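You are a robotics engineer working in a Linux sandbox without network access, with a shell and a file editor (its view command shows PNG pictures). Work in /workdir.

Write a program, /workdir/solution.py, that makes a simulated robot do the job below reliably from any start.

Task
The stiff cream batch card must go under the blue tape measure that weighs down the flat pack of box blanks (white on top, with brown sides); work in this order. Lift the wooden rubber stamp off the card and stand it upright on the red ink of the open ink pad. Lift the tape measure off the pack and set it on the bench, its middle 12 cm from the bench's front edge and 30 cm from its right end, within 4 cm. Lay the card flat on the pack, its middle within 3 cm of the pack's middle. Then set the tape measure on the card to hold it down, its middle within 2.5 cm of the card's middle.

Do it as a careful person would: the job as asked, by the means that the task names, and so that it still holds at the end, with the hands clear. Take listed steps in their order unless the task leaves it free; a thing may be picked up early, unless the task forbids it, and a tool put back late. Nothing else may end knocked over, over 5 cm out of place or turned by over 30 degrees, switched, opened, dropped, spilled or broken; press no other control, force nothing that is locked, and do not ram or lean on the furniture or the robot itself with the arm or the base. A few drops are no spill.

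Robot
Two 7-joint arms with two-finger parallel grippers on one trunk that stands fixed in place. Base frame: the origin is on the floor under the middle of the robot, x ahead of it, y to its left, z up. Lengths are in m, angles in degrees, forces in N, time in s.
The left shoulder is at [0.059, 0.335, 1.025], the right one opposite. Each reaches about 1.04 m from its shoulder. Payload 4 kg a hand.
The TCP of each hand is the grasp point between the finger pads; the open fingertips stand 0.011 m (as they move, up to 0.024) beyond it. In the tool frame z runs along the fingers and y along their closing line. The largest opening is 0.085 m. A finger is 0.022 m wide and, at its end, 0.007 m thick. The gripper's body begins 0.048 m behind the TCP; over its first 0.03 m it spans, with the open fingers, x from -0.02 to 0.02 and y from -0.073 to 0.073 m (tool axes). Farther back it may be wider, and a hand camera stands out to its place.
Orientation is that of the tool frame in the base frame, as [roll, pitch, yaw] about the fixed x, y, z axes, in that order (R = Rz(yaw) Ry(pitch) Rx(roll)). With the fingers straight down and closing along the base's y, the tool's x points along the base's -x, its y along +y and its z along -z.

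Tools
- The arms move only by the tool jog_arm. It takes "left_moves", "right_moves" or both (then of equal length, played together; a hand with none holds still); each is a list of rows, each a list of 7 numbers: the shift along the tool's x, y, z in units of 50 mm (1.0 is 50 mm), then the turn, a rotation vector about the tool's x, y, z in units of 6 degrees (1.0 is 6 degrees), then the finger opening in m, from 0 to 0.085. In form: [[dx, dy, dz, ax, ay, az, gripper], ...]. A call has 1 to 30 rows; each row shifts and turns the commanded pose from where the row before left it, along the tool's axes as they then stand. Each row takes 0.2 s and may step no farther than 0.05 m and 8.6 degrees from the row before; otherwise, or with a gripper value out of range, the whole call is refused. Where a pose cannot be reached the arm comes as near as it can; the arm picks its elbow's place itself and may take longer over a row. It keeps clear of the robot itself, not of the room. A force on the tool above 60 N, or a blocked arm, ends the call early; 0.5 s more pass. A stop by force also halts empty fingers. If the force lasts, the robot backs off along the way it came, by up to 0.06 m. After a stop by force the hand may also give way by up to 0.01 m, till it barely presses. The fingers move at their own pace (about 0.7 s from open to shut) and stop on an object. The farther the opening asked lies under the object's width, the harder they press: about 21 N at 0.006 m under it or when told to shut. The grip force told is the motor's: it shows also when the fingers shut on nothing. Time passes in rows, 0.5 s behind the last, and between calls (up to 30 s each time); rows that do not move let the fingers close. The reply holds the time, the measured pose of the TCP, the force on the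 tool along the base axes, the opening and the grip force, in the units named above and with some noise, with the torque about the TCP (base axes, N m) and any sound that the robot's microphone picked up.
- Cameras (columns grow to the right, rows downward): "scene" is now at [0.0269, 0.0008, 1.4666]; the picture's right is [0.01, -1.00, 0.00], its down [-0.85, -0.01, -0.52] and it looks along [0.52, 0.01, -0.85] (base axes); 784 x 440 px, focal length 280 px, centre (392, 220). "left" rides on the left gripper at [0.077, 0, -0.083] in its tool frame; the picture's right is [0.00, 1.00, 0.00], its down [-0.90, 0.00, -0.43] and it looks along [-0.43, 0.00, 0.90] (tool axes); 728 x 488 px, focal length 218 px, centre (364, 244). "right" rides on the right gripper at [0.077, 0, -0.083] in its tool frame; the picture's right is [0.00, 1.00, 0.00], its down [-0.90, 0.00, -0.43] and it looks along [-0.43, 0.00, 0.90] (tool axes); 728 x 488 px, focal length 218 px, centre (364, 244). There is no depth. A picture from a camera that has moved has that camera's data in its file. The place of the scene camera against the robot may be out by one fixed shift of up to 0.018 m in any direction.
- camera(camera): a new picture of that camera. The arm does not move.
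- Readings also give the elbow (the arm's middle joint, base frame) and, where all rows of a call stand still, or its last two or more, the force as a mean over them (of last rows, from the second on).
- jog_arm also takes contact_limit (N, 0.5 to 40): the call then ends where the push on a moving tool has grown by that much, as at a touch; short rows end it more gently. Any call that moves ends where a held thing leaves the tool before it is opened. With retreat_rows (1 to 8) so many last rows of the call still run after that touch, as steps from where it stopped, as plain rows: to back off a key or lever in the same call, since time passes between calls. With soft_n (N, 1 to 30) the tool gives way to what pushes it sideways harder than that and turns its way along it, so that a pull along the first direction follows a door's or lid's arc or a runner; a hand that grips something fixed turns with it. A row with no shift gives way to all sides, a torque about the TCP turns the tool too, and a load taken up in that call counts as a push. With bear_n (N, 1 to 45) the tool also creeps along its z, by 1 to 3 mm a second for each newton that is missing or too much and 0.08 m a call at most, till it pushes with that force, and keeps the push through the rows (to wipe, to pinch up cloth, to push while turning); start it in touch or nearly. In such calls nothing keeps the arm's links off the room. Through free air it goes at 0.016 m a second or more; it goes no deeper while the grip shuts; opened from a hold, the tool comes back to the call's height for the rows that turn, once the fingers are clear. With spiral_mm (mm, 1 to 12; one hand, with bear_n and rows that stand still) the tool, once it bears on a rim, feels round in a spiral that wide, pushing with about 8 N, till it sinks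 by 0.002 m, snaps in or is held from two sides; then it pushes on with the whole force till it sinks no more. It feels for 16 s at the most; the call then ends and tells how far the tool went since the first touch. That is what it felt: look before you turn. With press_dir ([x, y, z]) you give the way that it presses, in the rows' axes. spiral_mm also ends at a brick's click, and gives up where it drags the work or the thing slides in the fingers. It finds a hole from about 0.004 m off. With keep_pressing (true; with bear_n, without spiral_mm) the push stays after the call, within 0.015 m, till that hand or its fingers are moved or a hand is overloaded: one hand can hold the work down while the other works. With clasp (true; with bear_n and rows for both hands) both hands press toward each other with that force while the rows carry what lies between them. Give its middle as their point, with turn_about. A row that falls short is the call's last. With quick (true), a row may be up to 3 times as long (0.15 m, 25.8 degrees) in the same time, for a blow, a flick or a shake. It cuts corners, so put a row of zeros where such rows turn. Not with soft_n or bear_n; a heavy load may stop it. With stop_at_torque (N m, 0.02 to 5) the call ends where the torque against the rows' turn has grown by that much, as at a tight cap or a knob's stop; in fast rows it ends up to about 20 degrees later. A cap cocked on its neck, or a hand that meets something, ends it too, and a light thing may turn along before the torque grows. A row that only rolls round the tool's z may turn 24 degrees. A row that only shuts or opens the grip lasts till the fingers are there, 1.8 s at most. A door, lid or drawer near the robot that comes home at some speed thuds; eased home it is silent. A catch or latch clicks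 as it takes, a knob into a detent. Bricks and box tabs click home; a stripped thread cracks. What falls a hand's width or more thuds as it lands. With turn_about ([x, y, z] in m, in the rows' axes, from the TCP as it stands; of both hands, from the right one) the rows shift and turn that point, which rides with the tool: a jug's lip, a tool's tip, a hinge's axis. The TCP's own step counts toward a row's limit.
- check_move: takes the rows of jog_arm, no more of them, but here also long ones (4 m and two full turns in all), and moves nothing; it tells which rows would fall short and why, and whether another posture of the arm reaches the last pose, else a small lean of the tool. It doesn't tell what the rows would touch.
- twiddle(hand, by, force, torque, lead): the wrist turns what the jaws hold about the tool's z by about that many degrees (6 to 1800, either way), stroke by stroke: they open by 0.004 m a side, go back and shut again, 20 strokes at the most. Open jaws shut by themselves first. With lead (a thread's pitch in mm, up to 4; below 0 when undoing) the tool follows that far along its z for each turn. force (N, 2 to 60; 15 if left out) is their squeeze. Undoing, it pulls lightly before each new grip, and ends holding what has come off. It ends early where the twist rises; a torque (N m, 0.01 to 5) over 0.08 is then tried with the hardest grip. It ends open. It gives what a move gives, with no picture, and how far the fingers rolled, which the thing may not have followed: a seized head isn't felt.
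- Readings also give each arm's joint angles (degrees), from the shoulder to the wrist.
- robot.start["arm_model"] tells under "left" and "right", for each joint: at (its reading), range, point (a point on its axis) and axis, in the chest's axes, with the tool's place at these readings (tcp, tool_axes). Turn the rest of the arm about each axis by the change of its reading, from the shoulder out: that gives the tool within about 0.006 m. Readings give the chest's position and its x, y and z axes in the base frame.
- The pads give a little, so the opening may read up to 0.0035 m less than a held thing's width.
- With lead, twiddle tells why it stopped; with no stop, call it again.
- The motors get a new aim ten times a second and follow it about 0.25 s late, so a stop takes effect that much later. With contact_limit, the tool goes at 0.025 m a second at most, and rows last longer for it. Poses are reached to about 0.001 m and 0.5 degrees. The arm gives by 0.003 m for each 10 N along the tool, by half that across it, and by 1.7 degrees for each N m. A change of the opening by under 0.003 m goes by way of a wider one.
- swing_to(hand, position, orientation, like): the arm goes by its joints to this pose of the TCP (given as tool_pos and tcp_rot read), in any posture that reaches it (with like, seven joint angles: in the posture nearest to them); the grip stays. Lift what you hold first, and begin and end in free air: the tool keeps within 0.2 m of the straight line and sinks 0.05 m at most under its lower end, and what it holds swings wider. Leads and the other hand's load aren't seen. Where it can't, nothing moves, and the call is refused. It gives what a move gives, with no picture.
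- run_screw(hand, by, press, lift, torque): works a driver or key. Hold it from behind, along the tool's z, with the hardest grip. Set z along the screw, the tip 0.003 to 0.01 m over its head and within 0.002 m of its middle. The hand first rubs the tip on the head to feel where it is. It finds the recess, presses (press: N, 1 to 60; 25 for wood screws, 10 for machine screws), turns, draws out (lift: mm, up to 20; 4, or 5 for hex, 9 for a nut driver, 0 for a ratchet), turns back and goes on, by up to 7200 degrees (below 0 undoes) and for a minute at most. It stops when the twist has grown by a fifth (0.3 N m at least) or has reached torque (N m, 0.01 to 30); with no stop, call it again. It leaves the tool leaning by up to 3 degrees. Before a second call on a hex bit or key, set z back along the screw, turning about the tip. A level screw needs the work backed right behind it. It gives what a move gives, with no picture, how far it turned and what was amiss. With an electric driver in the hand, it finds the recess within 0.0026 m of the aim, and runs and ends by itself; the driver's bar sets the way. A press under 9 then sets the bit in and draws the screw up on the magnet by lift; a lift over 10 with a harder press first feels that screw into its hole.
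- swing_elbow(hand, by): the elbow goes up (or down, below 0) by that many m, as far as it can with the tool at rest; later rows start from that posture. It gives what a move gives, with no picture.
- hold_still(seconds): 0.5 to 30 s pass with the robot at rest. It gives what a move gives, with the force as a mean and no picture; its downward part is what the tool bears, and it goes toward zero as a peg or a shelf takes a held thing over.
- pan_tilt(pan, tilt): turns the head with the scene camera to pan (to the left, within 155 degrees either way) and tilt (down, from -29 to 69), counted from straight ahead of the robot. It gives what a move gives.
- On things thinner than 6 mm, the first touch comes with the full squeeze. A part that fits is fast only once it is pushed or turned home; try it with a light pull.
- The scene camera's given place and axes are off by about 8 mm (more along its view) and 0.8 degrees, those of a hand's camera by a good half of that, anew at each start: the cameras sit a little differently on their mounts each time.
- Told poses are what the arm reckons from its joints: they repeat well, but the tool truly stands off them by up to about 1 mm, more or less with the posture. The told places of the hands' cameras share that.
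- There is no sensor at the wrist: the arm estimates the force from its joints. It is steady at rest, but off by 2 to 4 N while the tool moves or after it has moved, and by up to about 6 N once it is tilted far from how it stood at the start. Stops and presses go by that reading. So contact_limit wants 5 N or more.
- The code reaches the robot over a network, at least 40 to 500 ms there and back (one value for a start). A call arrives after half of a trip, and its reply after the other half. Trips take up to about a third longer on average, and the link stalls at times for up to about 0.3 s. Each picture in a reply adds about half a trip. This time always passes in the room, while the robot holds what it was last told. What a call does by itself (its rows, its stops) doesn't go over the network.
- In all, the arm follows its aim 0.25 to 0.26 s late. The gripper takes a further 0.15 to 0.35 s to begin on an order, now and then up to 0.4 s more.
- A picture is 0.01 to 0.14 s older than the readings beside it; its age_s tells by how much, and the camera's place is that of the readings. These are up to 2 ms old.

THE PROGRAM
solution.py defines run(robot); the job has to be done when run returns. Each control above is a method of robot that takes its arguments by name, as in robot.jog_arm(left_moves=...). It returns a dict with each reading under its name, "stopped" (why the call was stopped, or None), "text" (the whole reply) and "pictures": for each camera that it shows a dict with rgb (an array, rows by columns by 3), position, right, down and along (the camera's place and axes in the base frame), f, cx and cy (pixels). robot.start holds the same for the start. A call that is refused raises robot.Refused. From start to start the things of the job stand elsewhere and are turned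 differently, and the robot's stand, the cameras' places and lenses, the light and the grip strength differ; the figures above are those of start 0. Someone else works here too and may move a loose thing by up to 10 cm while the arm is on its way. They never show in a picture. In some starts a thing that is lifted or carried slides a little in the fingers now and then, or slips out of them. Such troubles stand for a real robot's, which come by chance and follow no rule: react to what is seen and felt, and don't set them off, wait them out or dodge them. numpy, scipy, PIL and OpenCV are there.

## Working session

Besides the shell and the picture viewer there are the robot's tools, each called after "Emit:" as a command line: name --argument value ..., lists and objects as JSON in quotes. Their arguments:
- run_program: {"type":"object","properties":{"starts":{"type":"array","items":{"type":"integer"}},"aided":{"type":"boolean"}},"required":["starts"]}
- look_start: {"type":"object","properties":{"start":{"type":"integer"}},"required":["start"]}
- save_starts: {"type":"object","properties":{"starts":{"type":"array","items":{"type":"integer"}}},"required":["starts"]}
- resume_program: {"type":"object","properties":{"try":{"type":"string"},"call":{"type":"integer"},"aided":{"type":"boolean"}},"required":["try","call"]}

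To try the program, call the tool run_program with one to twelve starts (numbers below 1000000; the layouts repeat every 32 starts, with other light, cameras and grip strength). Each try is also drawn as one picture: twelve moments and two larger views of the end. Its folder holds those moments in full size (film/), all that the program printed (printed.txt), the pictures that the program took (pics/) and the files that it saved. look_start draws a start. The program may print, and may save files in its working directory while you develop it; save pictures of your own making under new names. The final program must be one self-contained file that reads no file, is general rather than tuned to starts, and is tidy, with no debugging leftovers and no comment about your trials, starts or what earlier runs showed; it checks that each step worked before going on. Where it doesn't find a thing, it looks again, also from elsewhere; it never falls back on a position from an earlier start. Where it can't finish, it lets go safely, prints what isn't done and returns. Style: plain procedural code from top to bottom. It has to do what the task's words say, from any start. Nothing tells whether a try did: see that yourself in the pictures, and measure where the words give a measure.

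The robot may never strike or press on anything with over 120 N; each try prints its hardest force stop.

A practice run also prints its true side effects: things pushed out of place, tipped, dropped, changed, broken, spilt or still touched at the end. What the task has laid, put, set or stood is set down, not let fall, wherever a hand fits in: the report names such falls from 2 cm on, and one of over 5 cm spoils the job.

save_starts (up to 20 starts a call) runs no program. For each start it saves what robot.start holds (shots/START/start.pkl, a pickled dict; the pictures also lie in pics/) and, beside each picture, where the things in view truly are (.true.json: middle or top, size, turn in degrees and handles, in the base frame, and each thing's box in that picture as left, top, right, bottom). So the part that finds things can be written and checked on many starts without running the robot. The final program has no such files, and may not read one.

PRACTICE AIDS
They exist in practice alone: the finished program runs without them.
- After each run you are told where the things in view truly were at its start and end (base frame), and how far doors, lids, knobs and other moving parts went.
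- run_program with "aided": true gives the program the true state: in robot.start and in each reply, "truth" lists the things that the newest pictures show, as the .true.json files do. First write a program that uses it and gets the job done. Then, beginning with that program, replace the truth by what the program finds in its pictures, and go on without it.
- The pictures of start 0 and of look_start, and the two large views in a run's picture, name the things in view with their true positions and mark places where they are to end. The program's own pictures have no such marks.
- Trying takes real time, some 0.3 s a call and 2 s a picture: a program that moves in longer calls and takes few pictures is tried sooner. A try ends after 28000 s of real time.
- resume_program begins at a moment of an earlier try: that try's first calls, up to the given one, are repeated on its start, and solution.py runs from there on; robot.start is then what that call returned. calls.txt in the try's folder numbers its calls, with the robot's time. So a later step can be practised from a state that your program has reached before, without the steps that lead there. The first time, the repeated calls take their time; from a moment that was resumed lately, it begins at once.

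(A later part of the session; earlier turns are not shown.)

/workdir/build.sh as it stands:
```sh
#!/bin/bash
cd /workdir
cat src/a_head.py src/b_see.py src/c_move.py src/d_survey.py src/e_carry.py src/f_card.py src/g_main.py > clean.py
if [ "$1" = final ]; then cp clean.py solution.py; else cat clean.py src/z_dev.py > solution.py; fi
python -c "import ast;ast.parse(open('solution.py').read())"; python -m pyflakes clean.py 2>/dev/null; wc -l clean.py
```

Emit:
run_program --starts '[100,101,102,103,104,105,106,107,108,109,110,111]' --aided false

```text
start 100: the program ran to its end; ended at 361 s after 207 calls; force stops 0; side effects: none; picture: runs/028_start100/film.png
truly, at the start (base frame, m): rubber stamp middle [0.54, 0.02, 0.82], turned -90.0 degrees; pad top [0.674, -0.078, 0.794], turned -105.0 degrees; tape measure middle [0.6, 0.26, 0.853], turned -90.0 degrees; checking bench top top [0.59, 0.35, 0.78], turned -90.0 degrees; batch card middle [0.54, 0.02, 0.78], turned -90.0 degrees; pack of box blanks middle [0.6, 0.3, 0.8], turned 0.0 degrees; sample box flap middle [0.767, 0.18, 0.876], turned to -0.0 degrees (shut 0.0, open 150.0); empty bulb box flap middle [0.813, 0.26, 0.901], turned to 125.0 degrees (shut 0.0, open 150.0); empty bulb box middle [0.77, 0.26, 0.828], turned -90.0 degrees; empty bulb box flap middle [0.813, 0.34, 0.901], turned to 125.0 degrees (shut 0.0, open 150.0); sample box middle [0.77, 0.18, 0.828], turned -90.0 degrees; empty bulb box middle [0.77, 0.34, 0.828], turned -90.0 degrees; ink pad middle [0.709, -0.087, 0.788], turned -105.0 degrees
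truly, at the end (base frame, m): rubber stamp middle [0.675, -0.077, 0.833], turned -105.0 degrees; pad top [0.674, -0.078, 0.794], turned -105.0 degrees; tape measure middle [0.6, 0.284, 0.854], turned -60.0 degrees; checking bench top top [0.59, 0.35, 0.78], turned -90.0 degrees; batch card middle [0.6, 0.285, 0.82], turned -90.0 degrees; pack of box blanks middle [0.6, 0.3, 0.8], turned 0.0 degrees; empty bulb box flap middle [0.813, 0.34, 0.901], turned to 125.0 degrees (shut 0.0, open 150.0); light bulb middle [0.769, 0.527, 0.83], turned -70.0 degrees; empty bulb box middle [0.77, 0.34, 0.828], turned -90.0 degrees; empty bulb box flap middle [0.813, 0.26, 0.901], turned to 125.0 degrees (shut 0.0, open 150.0); light bulb middle [0.769, 0.589, 0.83], turned -90.0 degrees; empty bulb box middle [0.77, 0.26, 0.828], turned -90.0 degrees; sponge middle [0.78, -0.33, 0.796]; sample box flap middle [0.767, 0.18, 0.876], turned to -0.0 degrees (shut 0.0, open 150.0); light bulb middle [0.769, 0.651, 0.83], turned -110.0 degrees
truly, parts that move: sample box flap turns from 0 (shut) to 150 (open) degrees: -0 at the start, -0 to -0 on the way, -0 at the end; empty bulb box flap turns from 0 (shut) to 150 (open) degrees: 125 at the start, 125 to 125 on the way, 125 at the end; empty bulb box flap turns from 0 (shut) to 150 (open) degrees: 125 at the start, 125 to 125 on the way, 125 at the end; empty bulb box flap turns from 0 (shut) to 150 (open) degrees: 125 at the start, 125 to 125 on the way, 125 at the end; print button slides from 0 (shut) to 4 (open) mm: -0 at the start, -0 to -0 on the way, -0 at the end; spray bottle trigger turns from 0 (shut) to 20 (open) degrees: -0 at the start, -0 to -0 on the way, -0 at the end
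Done.

start 101: the program ran to its end; ended at 315 s after 201 calls; force stops 0; side effects: none; picture: runs/028_start101/film.png
truly, at the start (base frame, m): rubber stamp middle [0.59, -0.03, 0.82], turned -90.0 degrees; pad top [0.733, -0.012, 0.794], turned -104.0 degrees; tape measure middle [0.65, 0.21, 0.853], turned -90.0 degrees; checking bench top top [0.64, 0.3, 0.78], turned -90.0 degrees; batch card middle [0.59, -0.03, 0.78], turned -90.0 degrees; pack of box blanks middle [0.65, 0.25, 0.8], turned 0.0 degrees; ink pad middle [0.768, -0.021, 0.788], turned -104.0 degrees
truly, at the end (base frame, m): rubber stamp middle [0.734, -0.012, 0.833], turned -102.0 degrees; pad top [0.733, -0.012, 0.794], turned -104.0 degrees; tape measure middle [0.652, 0.234, 0.854], turned -60.0 degrees; checking bench top top [0.64, 0.3, 0.78], turned -90.0 degrees; batch card middle [0.651, 0.235, 0.82], turned -90.0 degrees; pack of box blanks middle [0.65, 0.25, 0.8], turned 0.0 degrees; light bulb middle [0.819, 0.477, 0.83], turned -70.0 degrees; light bulb middle [0.819, 0.539, 0.83], turned -90.0 degrees
truly, parts that move: sample box flap turns from 0 (shut) to 150 (open) degrees: -0 at the start, -0 to -0 on the way, -0 at the end; empty bulb box flap turns from 0 (shut) to 150 (open) degrees: 125 at the start, 125 to 125 on the way, 125 at the end; empty bulb box flap turns from 0 (shut) to 150 (open) degrees: 125 at the start, 125 to 125 on the way, 125 at the end; empty bulb box flap turns from 0 (shut) to 150 (open) degrees: 125 at the start, 125 to 125 on the way, 125 at the end; print button slides from 0 (shut) to 4 (open) mm: -0 at the start, -0 to -0 on the way, -0 at the end; voltage dial turns from 0 (shut) to 120 (open) degrees: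 60 at the start, 60 to 60 on the way, 60 at the end; spray bottle trigger turns from 0 (shut) to 20 (open) degrees: -0 at the start, -0 to -0 on the way, -0 at the end
Done.

start 102: the program ran to its end; ended at 338 s after 206 calls; force stops 0; side effects: none; picture: runs/028_start102/film.png
truly, at the start (base frame, m): rubber stamp middle [0.59, -0.03, 0.82], turned -90.0 degrees; pad top [0.725, -0.133, 0.794], turned -83.0 degrees; tape measure middle [0.65, 0.21, 0.853], turned -90.0 degrees; checking bench top top [0.64, 0.3, 0.78], turned -90.0 degrees; batch card middle [0.59, -0.03, 0.78], turned -90.0 degrees; pack of box blanks middle [0.65, 0.25, 0.8], turned 0.0 degrees; sample box flap middle [0.817, 0.13, 0.876], turned to -0.0 degrees (shut 0.0, open 150.0)
truly, at the end (base frame, m): rubber stamp middle [0.727, -0.133, 0.833], turned -82.0 degrees; pad top [0.725, -0.133, 0.794], turned -83.0 degrees; tape measure middle [0.647, 0.234, 0.854], turned -58.0 degrees; checking bench top top [0.64, 0.3, 0.78], turned -90.0 degrees; batch card middle [0.647, 0.236, 0.82], turned -89.0 degrees; pack of box blanks middle [0.65, 0.25, 0.8], turned 0.0 degrees; light bulb middle [0.819, 0.477, 0.83], turned -70.0 degrees; light bulb middle [0.819, 0.539, 0.83], turned -90.0 degrees
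truly, parts that move: sample box flap turns from 0 (shut) to 150 (open) degrees: -0 at the start, -0 to -0 on the way, -0 at the end; empty bulb box flap turns from 0 (shut) to 150 (open) degrees: 125 at the start, 125 to 125 on the way, 125 at the end; empty bulb box flap turns from 0 (shut) to 150 (open) degrees: 125 at the start, 125 to 125 on the way, 125 at the end; empty bulb box flap turns from 0 (shut) to 150 (open) degrees: 125 at the start, 125 to 125 on the way, 125 at the end; print button slides from 0 (shut) to 4 (open) mm: -0 at the start, -0 to -0 on the way, -0 at the end; voltage dial turns from 0 (shut) to 120 (open) degrees: 60 at the start, 60 to 60 on the way, 60 at the end
Done.

start 103: the program ran to its end; ended at 352 s after 207 calls; force stops 0; side effects: none; picture: runs/028_start103/film.png
truly, at the start (base frame, m): rubber stamp middle [0.64, -0.08, 0.82], turned -90.0 degrees; pad top [0.916, -0.213, 0.794], turned -178.0 degrees; tape measure middle [0.7, 0.16, 0.853], turned -90.0 degrees; checking bench top top [0.69, 0.25, 0.78], turned -90.0 degrees; batch card middle [0.64, -0.08, 0.78], turned -90.0 degrees; pack of box blanks middle [0.7, 0.2, 0.8], turned 0.0 degrees; sample box flap middle [0.867, 0.08, 0.876], turned to -0.0 degrees (shut 0.0, open 150.0); empty bulb box middle [0.87, 0.24, 0.828], turned -90.0 degrees; empty bulb box middle [0.87, 0.16, 0.828], turned -90.0 degrees; empty bulb box flap middle [0.913, 0.24, 0.901], turned to 125.0 degrees (shut 0.0, open 150.0); empty bulb box flap middle [0.913, 0.16, 0.901], turned to 125.0 degrees (shut 0.0, open 150.0); sample box middle [0.87, 0.08, 0.828], turned -90.0 degrees
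truly, at the end (base frame, m): rubber stamp middle [0.914, -0.212, 0.833], turned -176.0 degrees; pad top [0.916, -0.213, 0.794], turned -178.0 degrees; tape measure middle [0.701, 0.187, 0.854], turned -120.0 degrees; checking bench top top [0.69, 0.25, 0.78], turned -90.0 degrees; batch card middle [0.701, 0.187, 0.82], turned -90.0 degrees; pack of box blanks middle [0.7, 0.2, 0.8], turned 0.0 degrees
truly, parts that move: sample box flap turns from 0 (shut) to 150 (open) degrees: -0 at the start, -0 to -0 on the way, -0 at the end; empty bulb box flap turns from 0 (shut) to 150 (open) degrees: 125 at the start, 125 to 125 on the way, 125 at the end; empty bulb box flap turns from 0 (shut) to 150 (open) degrees: 125 at the start, 125 to 125 on the way, 125 at the end; print button slides from 0 (shut) to 4 (open) mm: -0 at the start, -0 to -0 on the way, -0 at the end; empty bulb box flap turns from 0 (shut) to 150 (open) degrees: 125 at the start, 125 to 125 on the way, 125 at the end; voltage dial turns from 0 (shut) to 120 (open) degrees: 60 at the start, 60 to 60 on the way, 60 at the end; printer lid turns from 0 (shut) to 100 (open) degrees: -0 at the start, -0 to -0 on the way, -0 at the end
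Done.

start 104: the program ran to its end; ended at 365 s after 230 calls; force stops 0; side effects: none; picture: runs/028_start104/film.png
truly, at the start (base frame, m): rubber stamp middle [0.59, -0.08, 0.82], turned -90.0 degrees; pad top [0.779, -0.017, 0.794], turned -178.0 degrees; tape measure middle [0.65, 0.16, 0.853], turned -90.0 degrees; checking bench top top [0.64, 0.25, 0.78], turned -90.0 degrees; batch card middle [0.59, -0.08, 0.78], turned -90.0 degrees; pack of box blanks middle [0.65, 0.2, 0.8], turned 0.0 degrees; ink pad middle [0.78, -0.053, 0.788], turned -178.0 degrees; sample box flap middle [0.817, 0.08, 0.876], turned to -0.0 degrees (shut 0.0, open 150.0)
truly, at the end (base frame, m): rubber stamp middle [0.781, -0.017, 0.833], turned -177.0 degrees; pad top [0.779, -0.017, 0.794], turned -178.0 degrees; tape measure middle [0.65, 0.187, 0.854], turned -120.0 degrees; checking bench top top [0.64, 0.25, 0.78], turned -90.0 degrees; batch card middle [0.65, 0.186, 0.82], turned -91.0 degrees; pack of box blanks middle [0.65, 0.2, 0.8], turned 0.0 degrees; light bulb middle [0.819, 0.427, 0.83], turned -70.0 degrees; light bulb middle [0.819, 0.489, 0.83], turned -90.0 degrees; light bulb middle [0.819, 0.551, 0.83], turned -110.0 degrees
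truly, parts that move: sample box flap turns from 0 (shut) to 150 (open) degrees: -0 at the start, -0 to -0 on the way, -0 at the end; empty bulb box flap turns from 0 (shut) to 150 (open) degrees: 125 at the start, 125 to 125 on the way, 125 at the end; empty bulb box flap turns from 0 (shut) to 150 (open) degrees: 125 at the start, 125 to 125 on the way, 125 at the end; empty bulb box flap turns from 0 (shut) to 150 (open) degrees: 125 at the start, 125 to 125 on the way, 125 at the end; print button slides from 0 (shut) to 4 (open) mm: -0 at the start, -0 to -0 on the way, -0 at the end; printer lid turns from 0 (shut) to 100 (open) degrees: -0 at the start, -0 to -0 on the way, -0 at the end; voltage dial turns from 0 (shut) to 120 (open) degrees: 60 at the start, 60 to 60 on the way, 60 at the end; spray bottle trigger turns from 0 (shut) to 20 (open) degrees: -0 at the start, -0 to -0 on the way, -0 at the end
Done.

start 105: the program ran to its end; ended at 324 s after 212 calls; force stops 0; side effects: none; picture: runs/028_start105/film.png
truly, at the start (base frame, m): rubber stamp middle [0.64, -0.08, 0.82], turned -90.0 degrees; pad top [0.884, -0.248, 0.794], turned -50.0 degrees; tape measure middle [0.7, 0.16, 0.853], turned -90.0 degrees; checking bench top top [0.69, 0.25, 0.78], turned -90.0 degrees; batch card middle [0.64, -0.08, 0.78], turned -90.0 degrees; pack of box blanks middle [0.7, 0.2, 0.8], turned 0.0 degrees
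truly, at the end (base frame, m): rubber stamp middle [0.881, -0.247, 0.833], turned -51.0 degrees; pad top [0.884, -0.248, 0.794], turned -50.0 degrees; tape measure middle [0.701, 0.185, 0.854], turned -121.0 degrees; checking bench top top [0.69, 0.25, 0.78], turned -90.0 degrees; batch card middle [0.701, 0.181, 0.82], turned -90.0 degrees; pack of box blanks middle [0.7, 0.2, 0.8], turned 0.0 degrees
truly, parts that move: sample box flap turns from 0 (shut) to 150 (open) degrees: -0 at the start, -0 to -0 on the way, -0 at the end; empty bulb box flap turns from 0 (shut) to 150 (open) degrees: 125 at the start, 125 to 125 on the way, 125 at the end; empty bulb box flap turns from 0 (shut) to 150 (open) degrees: 125 at the start, 125 to 125 on the way, 125 at the end; spray bottle trigger turns from 0 (shut) to 20 (open) degrees: -0 at the start, -0 to -0 on the way, -0 at the end; empty bulb box flap turns from 0 (shut) to 150 (open) degrees: 125 at the start, 125 to 125 on the way, 125 at the end; print button slides from 0 (shut) to 4 (open) mm: -0 at the start, -0 to -0 on the way, -0 at the end; voltage dial turns from 0 (shut) to 120 (open) degrees: 60 at the start, 60 to 60 on the way, 60 at the end
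Done.

start 106: the program ran to its end; ended at 234 s after 86 calls; force stops 0; side effects: none; picture: runs/028_start106/film.png
truly, at the start (base frame, m): rubber stamp middle [0.59, -0.08, 0.82], turned -90.0 degrees; pad top [0.792, -0.28, 0.794], turned -69.0 degrees; tape measure middle [0.65, 0.16, 0.853], turned -90.0 degrees; checking bench top top [0.64, 0.25, 0.78], turned -90.0 degrees; batch card middle [0.59, -0.08, 0.78], turned -90.0 degrees; pack of box blanks middle [0.65, 0.2, 0.8], turned 0.0 degrees; sample box flap middle [0.817, 0.08, 0.876], turned to -0.0 degrees (shut 0.0, open 150.0); ink pad middle [0.826, -0.267, 0.788], turned -69.0 degrees; sample box middle [0.82, 0.08, 0.828], turned -90.0 degrees
truly, at the end (base frame, m): rubber stamp middle [0.59, -0.08, 0.82], turned -90.0 degrees; pad top [0.792, -0.28, 0.794], turned -69.0 degrees; tape measure middle [0.65, 0.16, 0.853], turned -90.0 degrees; checking bench top top [0.64, 0.25, 0.78], turned -90.0 degrees; batch card middle [0.59, -0.08, 0.78], turned -90.0 degrees; pack of box blanks middle [0.65, 0.2, 0.8], turned 0.0 degrees; light bulb middle [0.819, 0.427, 0.83], turned -70.0 degrees; light bulb middle [0.819, 0.489, 0.83], turned -90.0 degrees; light bulb middle [0.819, 0.551, 0.83], turned -110.0 degrees
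truly, parts that move: sample box flap turns from 0 (shut) to 150 (open) degrees: -0 at the start, -0 to -0 on the way, -0 at the end; empty bulb box flap turns from 0 (shut) to 150 (open) degrees: 125 at the start, 125 to 125 on the way, 125 at the end; empty bulb box flap turns from 0 (shut) to 150 (open) degrees: 125 at the start, 125 to 125 on the way, 125 at the end; empty bulb box flap turns from 0 (shut) to 150 (open) degrees: 125 at the start, 125 to 125 on the way, 125 at the end; print button slides from 0 (shut) to 4 (open) mm: -0 at the start, -0 to -0 on the way, -0 at the end; spray bottle trigger turns from 0 (shut) to 20 (open) degrees: -0 at the start, -0 to -0 on the way, -0 at the end
Stopped: cannot make out the bench and the things on it
Not done: the stamp on the ink; the card on the pack; the tape measure on the card.

start 107: the program ran to its end; ended at 332 s after 214 calls; force stops 0; side effects: none; picture: runs/028_start107/film.png
truly, at the start (base frame, m): rubber stamp middle [0.59, 0.02, 0.82], turned -90.0 degrees; pad top [0.866, -0.106, 0.794], turned 85.0 degrees; tape measure middle [0.65, 0.26, 0.853], turned -90.0 degrees; checking bench top top [0.64, 0.35, 0.78], turned -90.0 degrees; batch card middle [0.59, 0.02, 0.78], turned -90.0 degrees; pack of box blanks middle [0.65, 0.3, 0.8], turned 0.0 degrees; sample box flap middle [0.817, 0.18, 0.876], turned to -0.0 degrees (shut 0.0, open 150.0); empty bulb box middle [0.82, 0.26, 0.828], turned -90.0 degrees; empty bulb box flap middle [0.863, 0.26, 0.901], turned to 125.0 degrees (shut 0.0, open 150.0); empty bulb box middle [0.82, 0.34, 0.828], turned -90.0 degrees; sample box middle [0.82, 0.18, 0.828], turned -90.0 degrees; empty bulb box flap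 middle [0.863, 0.34, 0.901], turned to 125.0 degrees (shut 0.0, open 150.0)
truly, at the end (base frame, m): rubber stamp middle [0.869, -0.105, 0.833], turned -92.0 degrees; pad top [0.866, -0.106, 0.794], turned 85.0 degrees; tape measure middle [0.65, 0.283, 0.854], turned -60.0 degrees; checking bench top top [0.64, 0.35, 0.78], turned -90.0 degrees; batch card middle [0.65, 0.285, 0.82], turned -90.0 degrees; pack of box blanks middle [0.65, 0.3, 0.8], turned 0.0 degrees; light bulb middle [0.819, 0.527, 0.83], turned -70.0 degrees; empty bulb box flap middle [0.863, 0.34, 0.901], turned to 125.0 degrees (shut 0.0, open 150.0); empty bulb box middle [0.82, 0.34, 0.828], turned -90.0 degrees
truly, parts that move: sample box flap turns from 0 (shut) to 150 (open) degrees: -0 at the start, -0 to -0 on the way, -0 at the end; empty bulb box flap turns from 0 (shut) to 150 (open) degrees: 125 at the start, 125 to 125 on the way, 125 at the end; empty bulb box flap turns from 0 (shut) to 150 (open) degrees: 125 at the start, 125 to 125 on the way, 125 at the end; empty bulb box flap turns from 0 (shut) to 150 (open) degrees: 125 at the start, 125 to 125 on the way, 125 at the end; print button slides from 0 (shut) to 4 (open) mm: -0 at the start, -0 to -0 on the way, -0 at the end; spray bottle trigger turns from 0 (shut) to 20 (open) degrees: -0 at the start, -0 to -0 on the way, -0 at the end
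Done.

start 108: the program ran to its end; ended at 350 s after 232 calls; force stops 0; side effects: none; picture: runs/028_start108/film.png
truly, at the start (base frame, m): rubber stamp middle [0.59, -0.08, 0.82], turned -90.0 degrees; pad top [0.824, -0.222, 0.794], turned -95.0 degrees; tape measure middle [0.65, 0.16, 0.853], turned -90.0 degrees; checking bench top top [0.64, 0.25, 0.78], turned -90.0 degrees; batch card middle [0.59, -0.08, 0.78], turned -90.0 degrees; pack of box blanks middle [0.65, 0.2, 0.8], turned 0.0 degrees; sample box flap middle [0.817, 0.08, 0.876], turned to -0.0 degrees (shut 0.0, open 150.0); empty bulb box middle [0.82, 0.16, 0.828], turned -90.0 degrees
truly, at the end (base frame, m): rubber stamp middle [0.824, -0.222, 0.833], turned -95.0 degrees; pad top [0.824, -0.222, 0.794], turned -95.0 degrees; tape measure middle [0.653, 0.187, 0.854], turned -120.0 degrees; checking bench top top [0.64, 0.25, 0.78], turned -90.0 degrees; batch card middle [0.651, 0.186, 0.82], turned -90.0 degrees; pack of box blanks middle [0.65, 0.2, 0.8], turned 0.0 degrees; light bulb middle [0.819, 0.427, 0.83], turned -70.0 degrees; light bulb middle [0.819, 0.489, 0.83], turned -90.0 degrees; light bulb middle [0.819, 0.551, 0.83], turned -110.0 degrees
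truly, parts that move: sample box flap turns from 0 (shut) to 150 (open) degrees: -0 at the start, -0 to -0 on the way, -0 at the end; empty bulb box flap turns from 0 (shut) to 150 (open) degrees: 125 at the start, 125 to 125 on the way, 125 at the end; empty bulb box flap turns from 0 (shut) to 150 (open) degrees: 125 at the start, 125 to 125 on the way, 125 at the end; print button slides from 0 (shut) to 4 (open) mm: -0 at the start, -0 to -0 on the way, -0 at the end; empty bulb box flap turns from 0 (shut) to 150 (open) degrees: 125 at the start, 125 to 125 on the way, 125 at the end; voltage dial turns from 0 (shut) to 120 (open) degrees: 60 at the start, 60 to 60 on the way, 60 at the end; spray bottle trigger turns from 0 (shut) to 20 (open) degrees: -0 at the start, -0 to -0 on the way, -0 at the end
Done.

start 109: the program ran to its end; ended at 331 s after 215 calls; force stops 0; side effects: none; picture: runs/028_start109/film.png
truly, at the start (base frame, m): rubber stamp middle [0.54, -0.03, 0.82], turned -90.0 degrees; pad top [0.726, -0.096, 0.794], turned -2.0 degrees; tape measure middle [0.6, 0.21, 0.853], turned -90.0 degrees; checking bench top top [0.59, 0.3, 0.78], turned -90.0 degrees; batch card middle [0.54, -0.03, 0.78], turned -90.0 degrees; pack of box blanks middle [0.6, 0.25, 0.8], turned 0.0 degrees; sample box flap middle [0.767, 0.13, 0.876], turned to -0.0 degrees (shut 0.0, open 150.0); empty bulb box flap middle [0.813, 0.21, 0.901], turned to 125.0 degrees (shut 0.0, open 150.0)
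truly, at the end (base frame, m): rubber stamp middle [0.728, -0.096, 0.833], turned 178.0 degrees; pad top [0.726, -0.096, 0.794], turned -2.0 degrees; tape measure middle [0.602, 0.236, 0.854], turned -120.0 degrees; checking bench top top [0.59, 0.3, 0.78], turned -90.0 degrees; batch card middle [0.6, 0.236, 0.82], turned -90.0 degrees; pack of box blanks middle [0.6, 0.25, 0.8], turned 0.0 degrees; light bulb middle [0.769, 0.477, 0.83], turned -70.0 degrees; light bulb middle [0.769, 0.539, 0.83], turned -90.0 degrees; empty bulb box flap middle [0.813, 0.29, 0.901], turned to 125.0 degrees (shut 0.0, open 150.0); empty bulb box middle [0.77, 0.29, 0.828], turned -90.0 degrees; sponge middle [0.78, -0.38, 0.796]; light bulb middle [0.769, 0.601, 0.83], turned -110.0 degrees; empty bulb box flap middle [0.813, 0.21, 0.901], turned to 125.0 degrees (shut 0.0, open 150.0); empty bulb box middle [0.77, 0.21, 0.828], turned -90.0 degrees
truly, parts that move: sample box flap turns from 0 (shut) to 150 (open) degrees: -0 at the start, -0 to -0 on the way, -0 at the end; empty bulb box flap turns from 0 (shut) to 150 (open) degrees: 125 at the start, 125 to 125 on the way, 125 at the end; empty bulb box flap turns from 0 (shut) to 150 (open) degrees: 125 at the start, 125 to 125 on the way, 125 at the end; empty bulb box flap turns from 0 (shut) to 150 (open) degrees: 125 at the start, 125 to 125 on the way, 125 at the end; print button slides from 0 (shut) to 4 (open) mm: -0 at the start, -0 to -0 on the way, -0 at the end; spray bottle trigger turns from 0 (shut) to 20 (open) degrees: -0 at the start, -0 to -0 on the way, -0 at the end
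Done.

start 110: the program ran to its end; ended at 353 s after 222 calls; force stops 0; side effects: none; picture: runs/028_start110/film.png
truly, at the start (base frame, m): rubber stamp middle [0.59, 0.02, 0.82], turned -90.0 degrees; pad top [0.766, -0.007, 0.794], turned -29.0 degrees; tape measure middle [0.65, 0.26, 0.853], turned -90.0 degrees; checking bench top top [0.64, 0.35, 0.78], turned -90.0 degrees; batch card middle [0.59, 0.02, 0.78], turned -90.0 degrees; pack of box blanks middle [0.65, 0.3, 0.8], turned 0.0 degrees; sample box flap middle [0.817, 0.18, 0.876], turned to -0.0 degrees (shut 0.0, open 150.0); empty bulb box middle [0.82, 0.26, 0.828], turned -90.0 degrees; empty bulb box flap middle [0.863, 0.26, 0.901], turned to 125.0 degrees (shut 0.0, open 150.0); empty bulb box middle [0.82, 0.34, 0.828], turned -90.0 degrees; empty bulb box flap middle [0.863, 0.34, 0.901], turned to 125.0 degrees (shut 0.0, open 150.0); sample box middle [0.82, 0.18, 0.828], turned -90.0 degrees
truly, at the end (base frame, m): rubber stamp middle [0.766, -0.009, 0.833], turned -29.0 degrees; pad top [0.766, -0.007, 0.794], turned -29.0 degrees; tape measure middle [0.651, 0.284, 0.854], turned -58.0 degrees; checking bench top top [0.64, 0.35, 0.78], turned -90.0 degrees; batch card middle [0.65, 0.284, 0.82], turned -89.0 degrees; pack of box blanks middle [0.65, 0.3, 0.8], turned 0.0 degrees; light bulb middle [0.819, 0.527, 0.83], turned -70.0 degrees; empty bulb box flap middle [0.863, 0.34, 0.901], turned to 125.0 degrees (shut 0.0, open 150.0); empty bulb box middle [0.82, 0.34, 0.828], turned -90.0 degrees
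truly, parts that move: sample box flap turns from 0 (shut) to 150 (open) degrees: -0 at the start, -0 to -0 on the way, -0 at the end; empty bulb box flap turns from 0 (shut) to 150 (open) degrees: 125 at the start, 125 to 125 on the way, 125 at the end; empty bulb box flap turns from 0 (shut) to 150 (open) degrees: 125 at the start, 125 to 125 on the way, 125 at the end; empty bulb box flap turns from 0 (shut) to 150 (open) degrees: 125 at the start, 125 to 125 on the way, 125 at the end; voltage dial turns from 0 (shut) to 120 (open) degrees: 60 at the start, 60 to 60 on the way, 60 at the end; print button slides from 0 (shut) to 4 (open) mm: -0 at the start, -0 to -0 on the way, -0 at the end
Done.

start 111: the program ran to its end; ended at 319 s after 215 calls; force stops 0; side effects: none; picture: runs/028_start111/film.png
truly, at the start (base frame, m): rubber stamp middle [0.59, -0.03, 0.82], turned -90.0 degrees; pad top [0.679, -0.353, 0.794], turned -172.0 degrees; tape measure middle [0.65, 0.21, 0.853], turned -90.0 degrees; checking bench top top [0.64, 0.3, 0.78], turned -90.0 degrees; batch card middle [0.59, -0.03, 0.78], turned -90.0 degrees; pack of box blanks middle [0.65, 0.25, 0.8], turned 0.0 degrees; sample box flap middle [0.817, 0.13, 0.876], turned to -0.0 degrees (shut 0.0, open 150.0)
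truly, at the end (base frame, m): rubber stamp middle [0.678, -0.355, 0.833], turned -174.0 degrees; pad top [0.679, -0.353, 0.794], turned -172.0 degrees; tape measure middle [0.656, 0.227, 0.854], turned -61.0 degrees; checking bench top top [0.64, 0.3, 0.78], turned -90.0 degrees; batch card middle [0.651, 0.235, 0.82], turned -91.0 degrees; pack of box blanks middle [0.65, 0.25, 0.8], turned 0.0 degrees; ink pad middle [0.684, -0.389, 0.788], turned -172.0 degrees; light bulb middle [0.819, 0.477, 0.83], turned -70.0 degrees; light bulb middle [0.819, 0.539, 0.83], turned -90.0 degrees
truly, parts that move: sample box flap turns from 0 (shut) to 150 (open) degrees: -0 at the start, -0 to -0 on the way, -0 at the end; empty bulb box flap turns from 0 (shut) to 150 (open) degrees: 125 at the start, 125 to 125 on the way, 125 at the end; empty bulb box flap turns from 0 (shut) to 150 (open) degrees: 125 at the start, 125 to 125 on the way, 125 at the end; empty bulb box flap turns from 0 (shut) to 150 (open) degrees: 125 at the start, 125 to 125 on the way, 125 at the end; voltage dial turns from 0 (shut) to 120 (open) degrees: 60 at the start, 60 to 60 on the way, 60 at the end; spray bottle trigger turns from 0 (shut) to 20 (open) degrees: -0 at the start, -0 to -0 on the way, -0 at the end
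Done.
```

```bash
cd /workdir && ls runs/028_start106 runs/028_start106/pics | head -100; head -40 runs/028_start106/calls.txt | cut -c1-150; cat off.py; cat t25.py
```

```text
runs/028_start106:
calls.txt
film
film.png
pics
printed.txt
solution.py

runs/028_start106/pics:
000_left.json
000_left.png
000_right.json
000_right.png
000_scene.json
000_scene.png
005_left.json
005_left.png
006_right.json
006_right.png
010_left.json
010_left.png
013_left.json
013_left.png
015_left.json
015_left.png
019_right.json
019_right.png
022_right.json
022_right.png
025_right.json
025_right.png
031_left.json
031_left.png
032_right.json
032_right.png
036_left.json
036_left.png
037_right.json
037_right.png
041_left.json
041_left.png
044_left.json
044_left.png
046_left.json
046_left.png
051_right.json
051_right.png
054_right.json
054_right.png
057_right.json
057_right.png
062_left.json
062_left.png
063_right.json
063_right.png
067_left.json
067_left.png
070_left.json
070_left.png
072_left.json
072_left.png
076_right.json
076_right.png
079_right.json
079_right.png
081_right.json
081_right.png
086_left.json
086_left.png
087_right.json
087_right.png
091_left.json
091_left.png
092_right.json
092_right.png
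096_left.json
096_left.png
098_left.json
098_left.png
100_left.json
100_left.png
105_right.json
105_right.png
107_right.json
107_right.png
110_right.json
110_right.png
1 6.2 s jog_arm
2 12.4 s jog_arm
3 12.7 s camera
4 13.2 s camera
5 17.2 s jog_arm
6 20.4 s jog_arm
7 20.8 s camera
8 25.6 s jog_arm
9 25.9 s camera
10 30.0 s jog_arm
11 30.3 s camera
12 35.8 s jog_arm
13 40.7 s jog_arm
14 41.0 s camera
15 45.9 s jog_arm
16 46.2 s camera
17 50.2 s jog_arm
18 50.5 s camera
19 60.2 s jog_arm
20 63.8 s jog_arm
21 66.8 s jog_arm
22 67.1 s camera
23 67.7 s camera
24 71.4 s jog_arm
25 74.0 s jog_arm
26 74.3 s camera
27 74.8 s camera
28 78.1 s jog_arm
29 82.4 s jog_arm
30 82.8 s camera
31 87.6 s jog_arm
32 87.9 s camera
33 91.9 s jog_arm
34 92.2 s camera
35 97.7 s jog_arm
36 98.7 s jog_arm
37 102.7 s jog_arm
38 103.0 s camera
39 107.8 s jog_arm
40 108.1 s camera
import pickle,time,sys,glob
import clean
from clean import *
np.set_printoptions(precision=3,suppress=True,linewidth=200)
N={'card':'batch card','pack':'pack of box blanks','ink':'pad','stamp':'rubber stamp','tape':'tape measure'}
def load(run):
    log,cl=pickle.load(open((glob.glob(f'runs/{run}/log.pkl')+glob.glob(f'runs/{run}*/log.pkl'))[0],'rb')); return {e['n']:e for e in log},cl
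def at(e):
    job=dict(pickle.loads(pickle.dumps(e['job'])),readings=e['readings'],clutter=cKDTree([np.zeros(3)]))
    return job,view_of(job,e['hand'],dict(e['picture'],rgb=cv2.imdecode(e['picture']['rgb'],1)))
def err(t,e):
    if not t: return 'NONE'
    tr=e['truth'].get(N[t['name']]); n=t['name']
    s=f"{n} {t['likeness']:.2f}{'L' if t['lying'] else ''} "
    return s+(f"{np.round((t['at']-tr.get('centre',tr.get('top')))[:2]*1000).astype(int)} {wrap(t['yaw']-tr['yaw']+(90 if n=='pack' else 0),180):.0f}" if tr else str(t['at']))
def draw(v,t):
    p=cut_out(v,t['name'],parts_of(t))
    if p is None: return np.zeros((260,520,3),np.uint8)
    z=p['f']/v['f']; c=v['centre']-p['centre']/z
    rgb=cv2.warpAffine(v['rgb'],np.column_stack([np.eye(2),-c])*z,(260,260),flags=cv2.INTER_CUBIC)[:,:,::-1].copy()
    cs,_=cv2.findContours(np.uint8(silhouette(p,parts_of(t))>127),0,1)
    b=cv2.cvtColor(np.uint8(127+127*p['says']),cv2.COLOR_GRAY2BGR)
    cv2.drawContours(b,cs,-1,(255,0,255),1)
    return np.hstack([rgb,b])
from off import *
log,_=load(sys.argv[1]); es=list(log.values()); ims=[]
for a,b in zip(es[0:6:2],es[1:6:2]):
    job,va=at(a); _,vb=at(b); views=[va,vb]; job['things']={}
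    bench=find_bench(views,0.78); print(a['n'],bench and (bench['at'],round(bench['yaw'],1)),round(va['level'],2),round(vb['level'],2))
    if bench:
        job['bench']=bench
        for name in ('pack','ink','card'):
            t=seen_by_both(job,views,name); print('  ',name,err(t,b),[[err(t,b) for t,_ in candidates(job,[v],name)] for v in views])
            if t: job['things'][name]=t
    ims.append(np.hstack([cv2.resize(v['rgb'][:,:,::-1],None,fx=0.75,fy=0.75,interpolation=cv2.INTER_AREA)[:260] for v in views]))
cv2.imwrite('view/m.png',np.vstack(ims))
```

```bash
cd /workdir && python - <<'E'
import cv2,numpy as np
p='runs/028_start106/pics/'
ns=['005_left','006_right','010_left','013_left','015_left','019_right','022_right','025_right']
ims=[cv2.imread(p+n+'.png') for n in ns]
ims=[cv2.resize(i,None,fx=0.85,fy=0.85,interpolation=cv2.INTER_AREA)[:300] for i in ims]
cv2.imwrite('view/m.png',np.vstack([np.hstack(ims[i:i+2]) for i in range(0,8,2)]))
E
cat runs/028_start106/pics/005_left.json; cat src/z_dev.py | head -80
```

```text
{"position": [0.4616, 0.1998, 1.2124], "right": [-0.0044, -1.0, 0.0027], "down": [-0.9936, 0.0041, -0.1129], "along": [0.1129, -0.0032, -0.9936], "f": 218.1, "cx": 364.0, "cy": 244.0, "age_s": 0.024}

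# ================================================================ DEV ONLY
import pickle, time, functools
_N = {'card': 'batch card', 'pack': 'pack of box blanks', 'ink': 'pad', 'stamp': 'rubber stamp', 'tape': 'tape measure'}
_D = {'truth': {}, 'log': [], 'lines': [], 'n': 0, 'job': None}
def _c(t): return t.get('centre', t.get('top'))
def _say(*a):
    t = _D['job']['readings']['time_s'] if _D['job'] else 0
    _D['lines'].append(f"[{_D['n']} {t:.0f}s] " + ' '.join(str(x) for x in a))
class _Robot:
    def __init__(self, robot):
        self._r = robot; self.start = robot.start; self.Refused = robot.Refused
        for t in robot.start.get('truth') or []: _D['truth'][t['name']] = t
    def __getattr__(self, name):
        def call(**kw):
            try:
                r = getattr(self._r, name)(**kw)
            except self.Refused as e:
                _say('REFUSED', name, e); raise
            _D['n'] += 1
            if name == 'camera':
                for t in r.get('truth') or []:
                    o = _D['truth'].get(t['name']); _D['truth'][t['name']] = t
                    if o and t['name'] in _N.values() and np.linalg.norm(np.subtract(_c(o), _c(t))) > 0.002 and not (_D['job'] and 0.0 in _D['job']['opening'].values() and t['name'] in ('tape measure', 'rubber stamp')):
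                        _say('   truth', t['name'][:6], np.round(_c(t), 3), 'yaw', t.get('yaw'), 'd', np.round(np.subtract(_c(t), _c(o)) * 1000).astype(int), 'tilt', t.get('tilt'))
            elif name == 'check_move':
                if 'every row is in reach' not in r['text']: _say('   check', r['text'][:150].replace('\n', ' '))
            elif r.get('stopped') and 'as much as was asked' not in r['stopped']: _say('STOPPED', r['stopped'][:200])
            if name in ('jog_arm', 'swing_to') and ('sound' in r['text'].lower() or 'thud' in r['text'].lower() or 'short' in r['text'].lower()):
                _say('   text', [l[:160] for l in r['text'].split('\n') if 'sound' in l.lower() or 'thud' in l.lower() or 'short' in l.lower()])
            return r
        return call
def _err(t):
    tr = _D['truth'].get(_N[t['name']])
    if not tr: return ''
    return f"err {np.round((t['at'] - tr.get('centre', tr.get('top')))[:2] * 1000).astype(int)} {wrap(t['yaw'] - tr['yaw'] + (90 if t['name'] == 'pack' else 0), 180):.0f}"
def _wrap(name, post=None, pre=None):
    f = globals()[name]
    @functools.wraps(f)
    def g(*a, **k):
        if a and isinstance(a[0], dict) and 'robot' in a[0]: _D['job'] = a[0]
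        if pre: pre(*a, **k)
        r = f(*a, **k)
        if post: post(r, *a, **k)
        return r
    globals()[name] = g
def _view(v, job, hand):
    v['n'] = _D['n']
    _D['log'].append(dict(n=_D['n'], hand=hand, picture=dict(rgb=cv2.imencode('.png', v['rgb'])[1], f=v['f'], cx=v['centre'][0] + .5, cy=v['centre'][1] + .5, position=v['told'][0], right=v['told'][1][0], down=v['told'][1][1], along=v['told'][1][2]),
        readings={k: x for k, x in job['readings'].items() if k not in ('pictures', 'arm_model')}, truth=dict(_D['truth']),
        job=pickle.loads(pickle.dumps({k: job[k] for k in ('mount', 'bench', 'things', 'print')}))))
_wrap('take_view', _view)
_wrap('sight', lambda t, job, views, name: _say('   sight', name, views[0]['hand'] if len(views) == 1 else len(views), *([np.round(t['at'], 3), f"{t['yaw']:.0f}{' LYING' if t['lying'] else ''} L={t['likeness']:.2f}", _err(t)] if t else ['NONE'])))
_wrap('adjust_cameras', lambda r, job, s: _say('calib', len(s), round(r, 2), 'z', round(job['bench']['at'][2], 4)))
_wrap('map_clutter', lambda r, job, v: (_say('bench', np.round(job['bench']['at'], 4), round(job['bench']['yaw'], 2)), _D.__setitem__('clutter', job['clutter'].data)))
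_wrap('choose', lambda o, job, opts: _say('   choose', *([o['hand'], round(o['cost'], 2), np.round(o['path'][1][1]), np.round(o['path'][-1][1]), o.get('opening', ''), np.round(o['path'][1][0], 3)] if o else ['NONE 0'])))
_wrap('plan_carry', lambda o, job, *a: _say('   carry', *([round(o['cost'], 2), 'rise', round(o['path'][2][0][2] - o['path'][3][0][2], 3), np.round(o['path'][-1][1])] if o else ['NONE'])))
_wrap('slide_of', lambda r, *a: r > 0.012 and _say('   SLIDE', round(r, 3)))
_wrap('pick_up', lambda r, job, hand, *a: _say('   pick_up', r, job['readings'][hand + '_gripper_width']))
_wrap('touch_down', lambda r, job, hand, low: _say('   touch', np.round(tcp_of(job, hand), 4), job['readings'][hand + '_force'], job['readings'][hand + '_gripper_width']))
_wrap('pinch_card', lambda r, job: _say('   pinch', r, job['readings']['right_gripper_width'], job['readings']['right_force']))
_wrap('laying_pose', lambda r, job, card: _say('   lay', np.round(r[0], 3), np.round(r[1]), 'card', np.round(card['at'], 3), round(card['yaw']), round(card['likeness'], 2), _err(card)))
_wrap('travel', lambda r, job, hand, tcp, att: r or _say('TRAVEL SHORT', hand, np.round(tcp, 3), np.round(att), 'at', np.round(tcp_of(job, hand), 3), np.round(job['attitude'][hand]), np.round(job['readings'][hand + '_joint angles'])))
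_wrap('swing', lambda r, job, hand, *a: _say('   swing', hand, r, np.round(job['readings'][hand + '_joint angles'])))
for _s in ('stand_stamp_on_ink', 'set_tape_aside', 'set_tape_on_card', 'push_card_onto_pack', 'push_card_to_edge', 'lift_card_onto_pack'):
    _wrap(_s, pre=lambda job, s=_s: (_say('STEP', s), _D.setdefault('steps', []).append(s)))
_run = run
def run(robot):
    t0 = time.process_time()
    try:
        _run(_Robot(robot))
    finally:
        _say('END cpu', round(time.process_time() - t0))
        open('trace.txt', 'w').write('\n'.join(_D['lines']) + '\n')
        pickle.dump((_D['log'], _D.get('clutter')), open('log.pkl', 'wb'))
        print(len(_D.get('steps', [])), 'steps', _D['lines'][-1])
```

View /workdir/view/m.png

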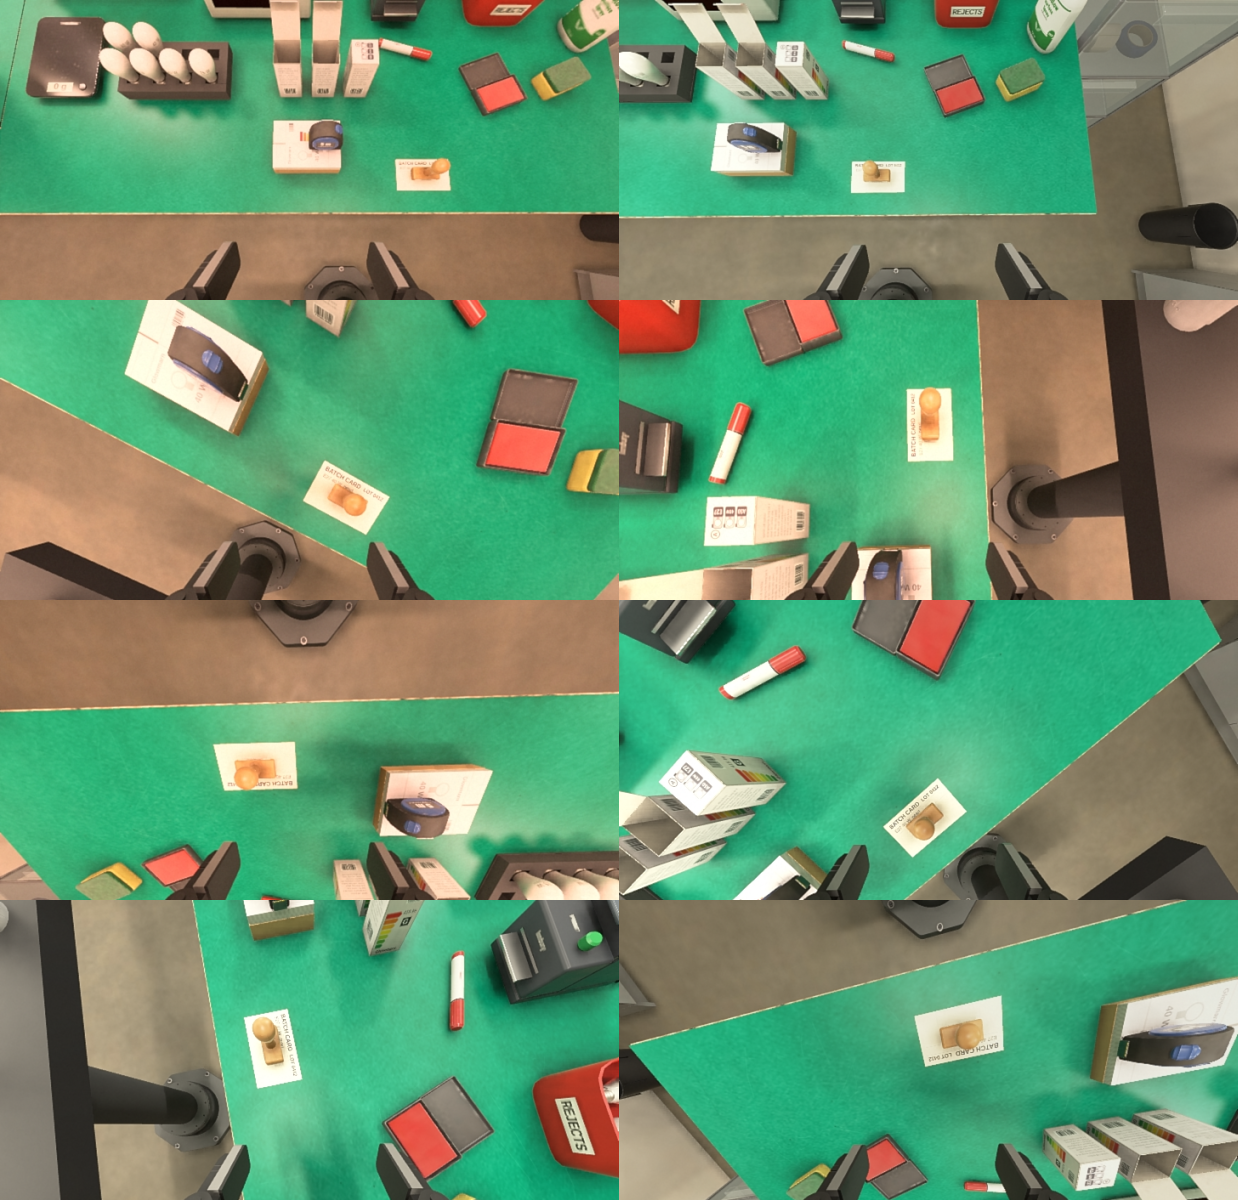

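```bash
cd /workdir && cp solution.py final_v1.py && ./build.sh
```

```text
1444 clean.py
```

Emit:
run_program --starts '[106]' --aided true

```text
start 106: the program ran to its end; ended at 237 s after 86 calls; force stops 0; side effects: none; picture: runs/029_start106/film.png
truly, at the start (base frame, m): rubber stamp middle [0.59, -0.08, 0.82], turned -90.0 degrees; pad top [0.792, -0.28, 0.794], turned -69.0 degrees; tape measure middle [0.65, 0.16, 0.853], turned -90.0 degrees; checking bench top top [0.64, 0.25, 0.78], turned -90.0 degrees; batch card middle [0.59, -0.08, 0.78], turned -90.0 degrees; pack of box blanks middle [0.65, 0.2, 0.8], turned 0.0 degrees; sample box flap middle [0.817, 0.08, 0.876], turned to -0.0 degrees (shut 0.0, open 150.0); ink pad middle [0.826, -0.267, 0.788], turned -69.0 degrees; sample box middle [0.82, 0.08, 0.828], turned -90.0 degrees
truly, at the end (base frame, m): rubber stamp middle [0.59, -0.08, 0.82], turned -90.0 degrees; pad top [0.792, -0.28, 0.794], turned -69.0 degrees; tape measure middle [0.65, 0.16, 0.853], turned -90.0 degrees; checking bench top top [0.64, 0.25, 0.78], turned -90.0 degrees; batch card middle [0.59, -0.08, 0.78], turned -90.0 degrees; pack of box blanks middle [0.65, 0.2, 0.8], turned 0.0 degrees; light bulb middle [0.819, 0.427, 0.83], turned -70.0 degrees; light bulb middle [0.819, 0.489, 0.83], turned -90.0 degrees; light bulb middle [0.819, 0.551, 0.83], turned -110.0 degrees
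truly, parts that move: sample box flap turns from 0 (shut) to 150 (open) degrees: -0 at the start, -0 to -0 on the way, -0 at the end; empty bulb box flap turns from 0 (shut) to 150 (open) degrees: 125 at the start, 125 to 125 on the way, 125 at the end; empty bulb box flap turns from 0 (shut) to 150 (open) degrees: 125 at the start, 125 to 125 on the way, 125 at the end; empty bulb box flap turns from 0 (shut) to 150 (open) degrees: 125 at the start, 125 to 125 on the way, 125 at the end; print button slides from 0 (shut) to 4 (open) mm: -0 at the start, -0 to -0 on the way, -0 at the end; spray bottle trigger turns from 0 (shut) to 20 (open) degrees: -0 at the start, -0 to -0 on the way, -0 at the end
Stopped: cannot make out the bench and the things on it
Not done: the stamp on the ink; the card on the pack; the tape measure on the card.
0 steps [86 236s] END cpu 23
```

```bash
cd /workdir && cat runs/029_start106/trace.txt | cut -c1-200; python t25.py 029_start106 | cut -c1-260; cat t11.py
```

```text
[18 50s] calib 20 1.0 z 0.7793
[18 50s]    sight pack 8 [0.651 0.197 0.779] 89 L=0.94 err [ 1 -3] -1
[18 50s]    sight ink 8 [ 0.786 -0.275  0.779] 111 L=0.94 err [-6  5] -0
[18 50s]    sight card 8 [ 0.59  -0.08   0.779] 90 L=0.87 err [0 0] -0
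[18 50s]    sight stamp 8 [ 0.59  -0.079  0.779] 88 L=0.91 err [0 1] -2
[18 50s]    sight tape 8 NONE
[43 113s] calib 19 1.0 z 0.7805
[43 113s]    sight pack 8 [0.651 0.198 0.78 ] 89 L=0.94 err [ 1 -2] -1
[43 113s]    sight ink 8 [ 0.788 -0.276  0.78 ] 111 L=0.93 err [-4  4] -0
[43 113s]    sight card 8 [ 0.59 -0.08  0.78] 90 L=0.91 err [0 0] -0
[43 113s]    sight stamp 8 [ 0.59 -0.08  0.78] 89 L=0.92 err [0 0] -1
[43 113s]    sight tape 8 NONE
[62 164s] calib 20 1.0 z 0.78
[62 164s]    sight pack 8 [0.651 0.198 0.78 ] 90 L=0.95 err [ 1 -2] -0
[62 164s]    sight ink 8 [ 0.788 -0.275  0.78 ] 111 L=0.94 err [-4  5] -0
[62 164s]    sight card 8 [ 0.591 -0.08   0.78 ] 90 L=0.88 err [1 0] -0
[62 164s]    sight stamp 8 [ 0.591 -0.079  0.78 ] 89 L=0.92 err [1 1] -1
[62 164s]    sight tape 8 NONE
[85 228s] calib 18 1.0 z 0.7809
[85 228s]    sight pack 8 [0.651 0.197 0.781] 89 L=0.94 err [ 1 -3] -1
[85 228s]    sight ink 8 [ 0.788 -0.275  0.781] 111 L=0.94 err [-4  5] 0
[85 228s]    sight card 8 [ 0.59  -0.08   0.781] 90 L=0.88 err [0 0] -0
[85 228s]    sight stamp 8 [ 0.59  -0.08   0.781] 90 L=0.90 err [0 0] 0
[85 228s]    sight tape 8 NONE
[86 236s] END cpu 23
3 (array([ 0.496, -0.596,  0.78 ]), np.float64(-0.2)) 0.65 0.67
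   pack pack 0.89 [-11  -6] -0 [['pack 1.00 [-2  4] 0'], ['pack 0.89 [-11  -6] -0', 'pack 0.57 [192 -29] -5']]
   ink ink 0.86 [-6 10] -1 [['ink 0.86 [-6 10] -1'], ['ink 1.00 [-12   3] -0']]
   card card 0.89 [-9 -2] 0 [['card 0.90 [-2  7] -1'], ['card 0.89 [-9 -2] 0']]
7 (array([ 0.509, -0.588,  0.78 ]), np.float64(0.6)) 0.68 0.72
   pack NONE [[], []]
   ink ink 0.93 [-6  7] -1 [['ink 0.93 [-6  7] -1'], []]
   card card 0.95 [5 1] -0 [['card 0.56 [ 41 330] -2'], ['card 0.95 [5 1] -0', 'card 0.83 [310 156] -90']]
11 (array([ 0.498, -0.584,  0.78 ]), np.float64(-0.4)) 0.7 0.71
   pack NONE [[], []]
   ink NONE [[], []]
   card card 0.91 [ 2 -4] -0 [['card 0.91 [ 2 -4] -0'], ['card 0.91 [-7  2] 0', 'card 0.56 [268 251] -87']]
from off import *
import sys
run=sys.argv[1]; name=sys.argv[2]
L,_=load(run); ims=[]
for n in map(int,sys.argv[3:]):
    job,v=at(L[n]); t=job['things'][name]
    d=draw(v,t); f=fit([v],t); print(n,v['hand'],err(f,L[n]))
    full=cv2.resize((v['rgb'][:,:,::-1]*(0.5+0.5*v['seen'][...,None])).astype(np.uint8),(388,260),interpolation=cv2.INTER_AREA)
    ims.append(np.hstack([full,d]))
while len(ims)%2: ims.append(np.zeros_like(ims[0]))
cv2.imwrite('view/m.png',np.vstack([np.hstack(ims[i:i+2]) for i in range(0,len(ims),2)]))
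```

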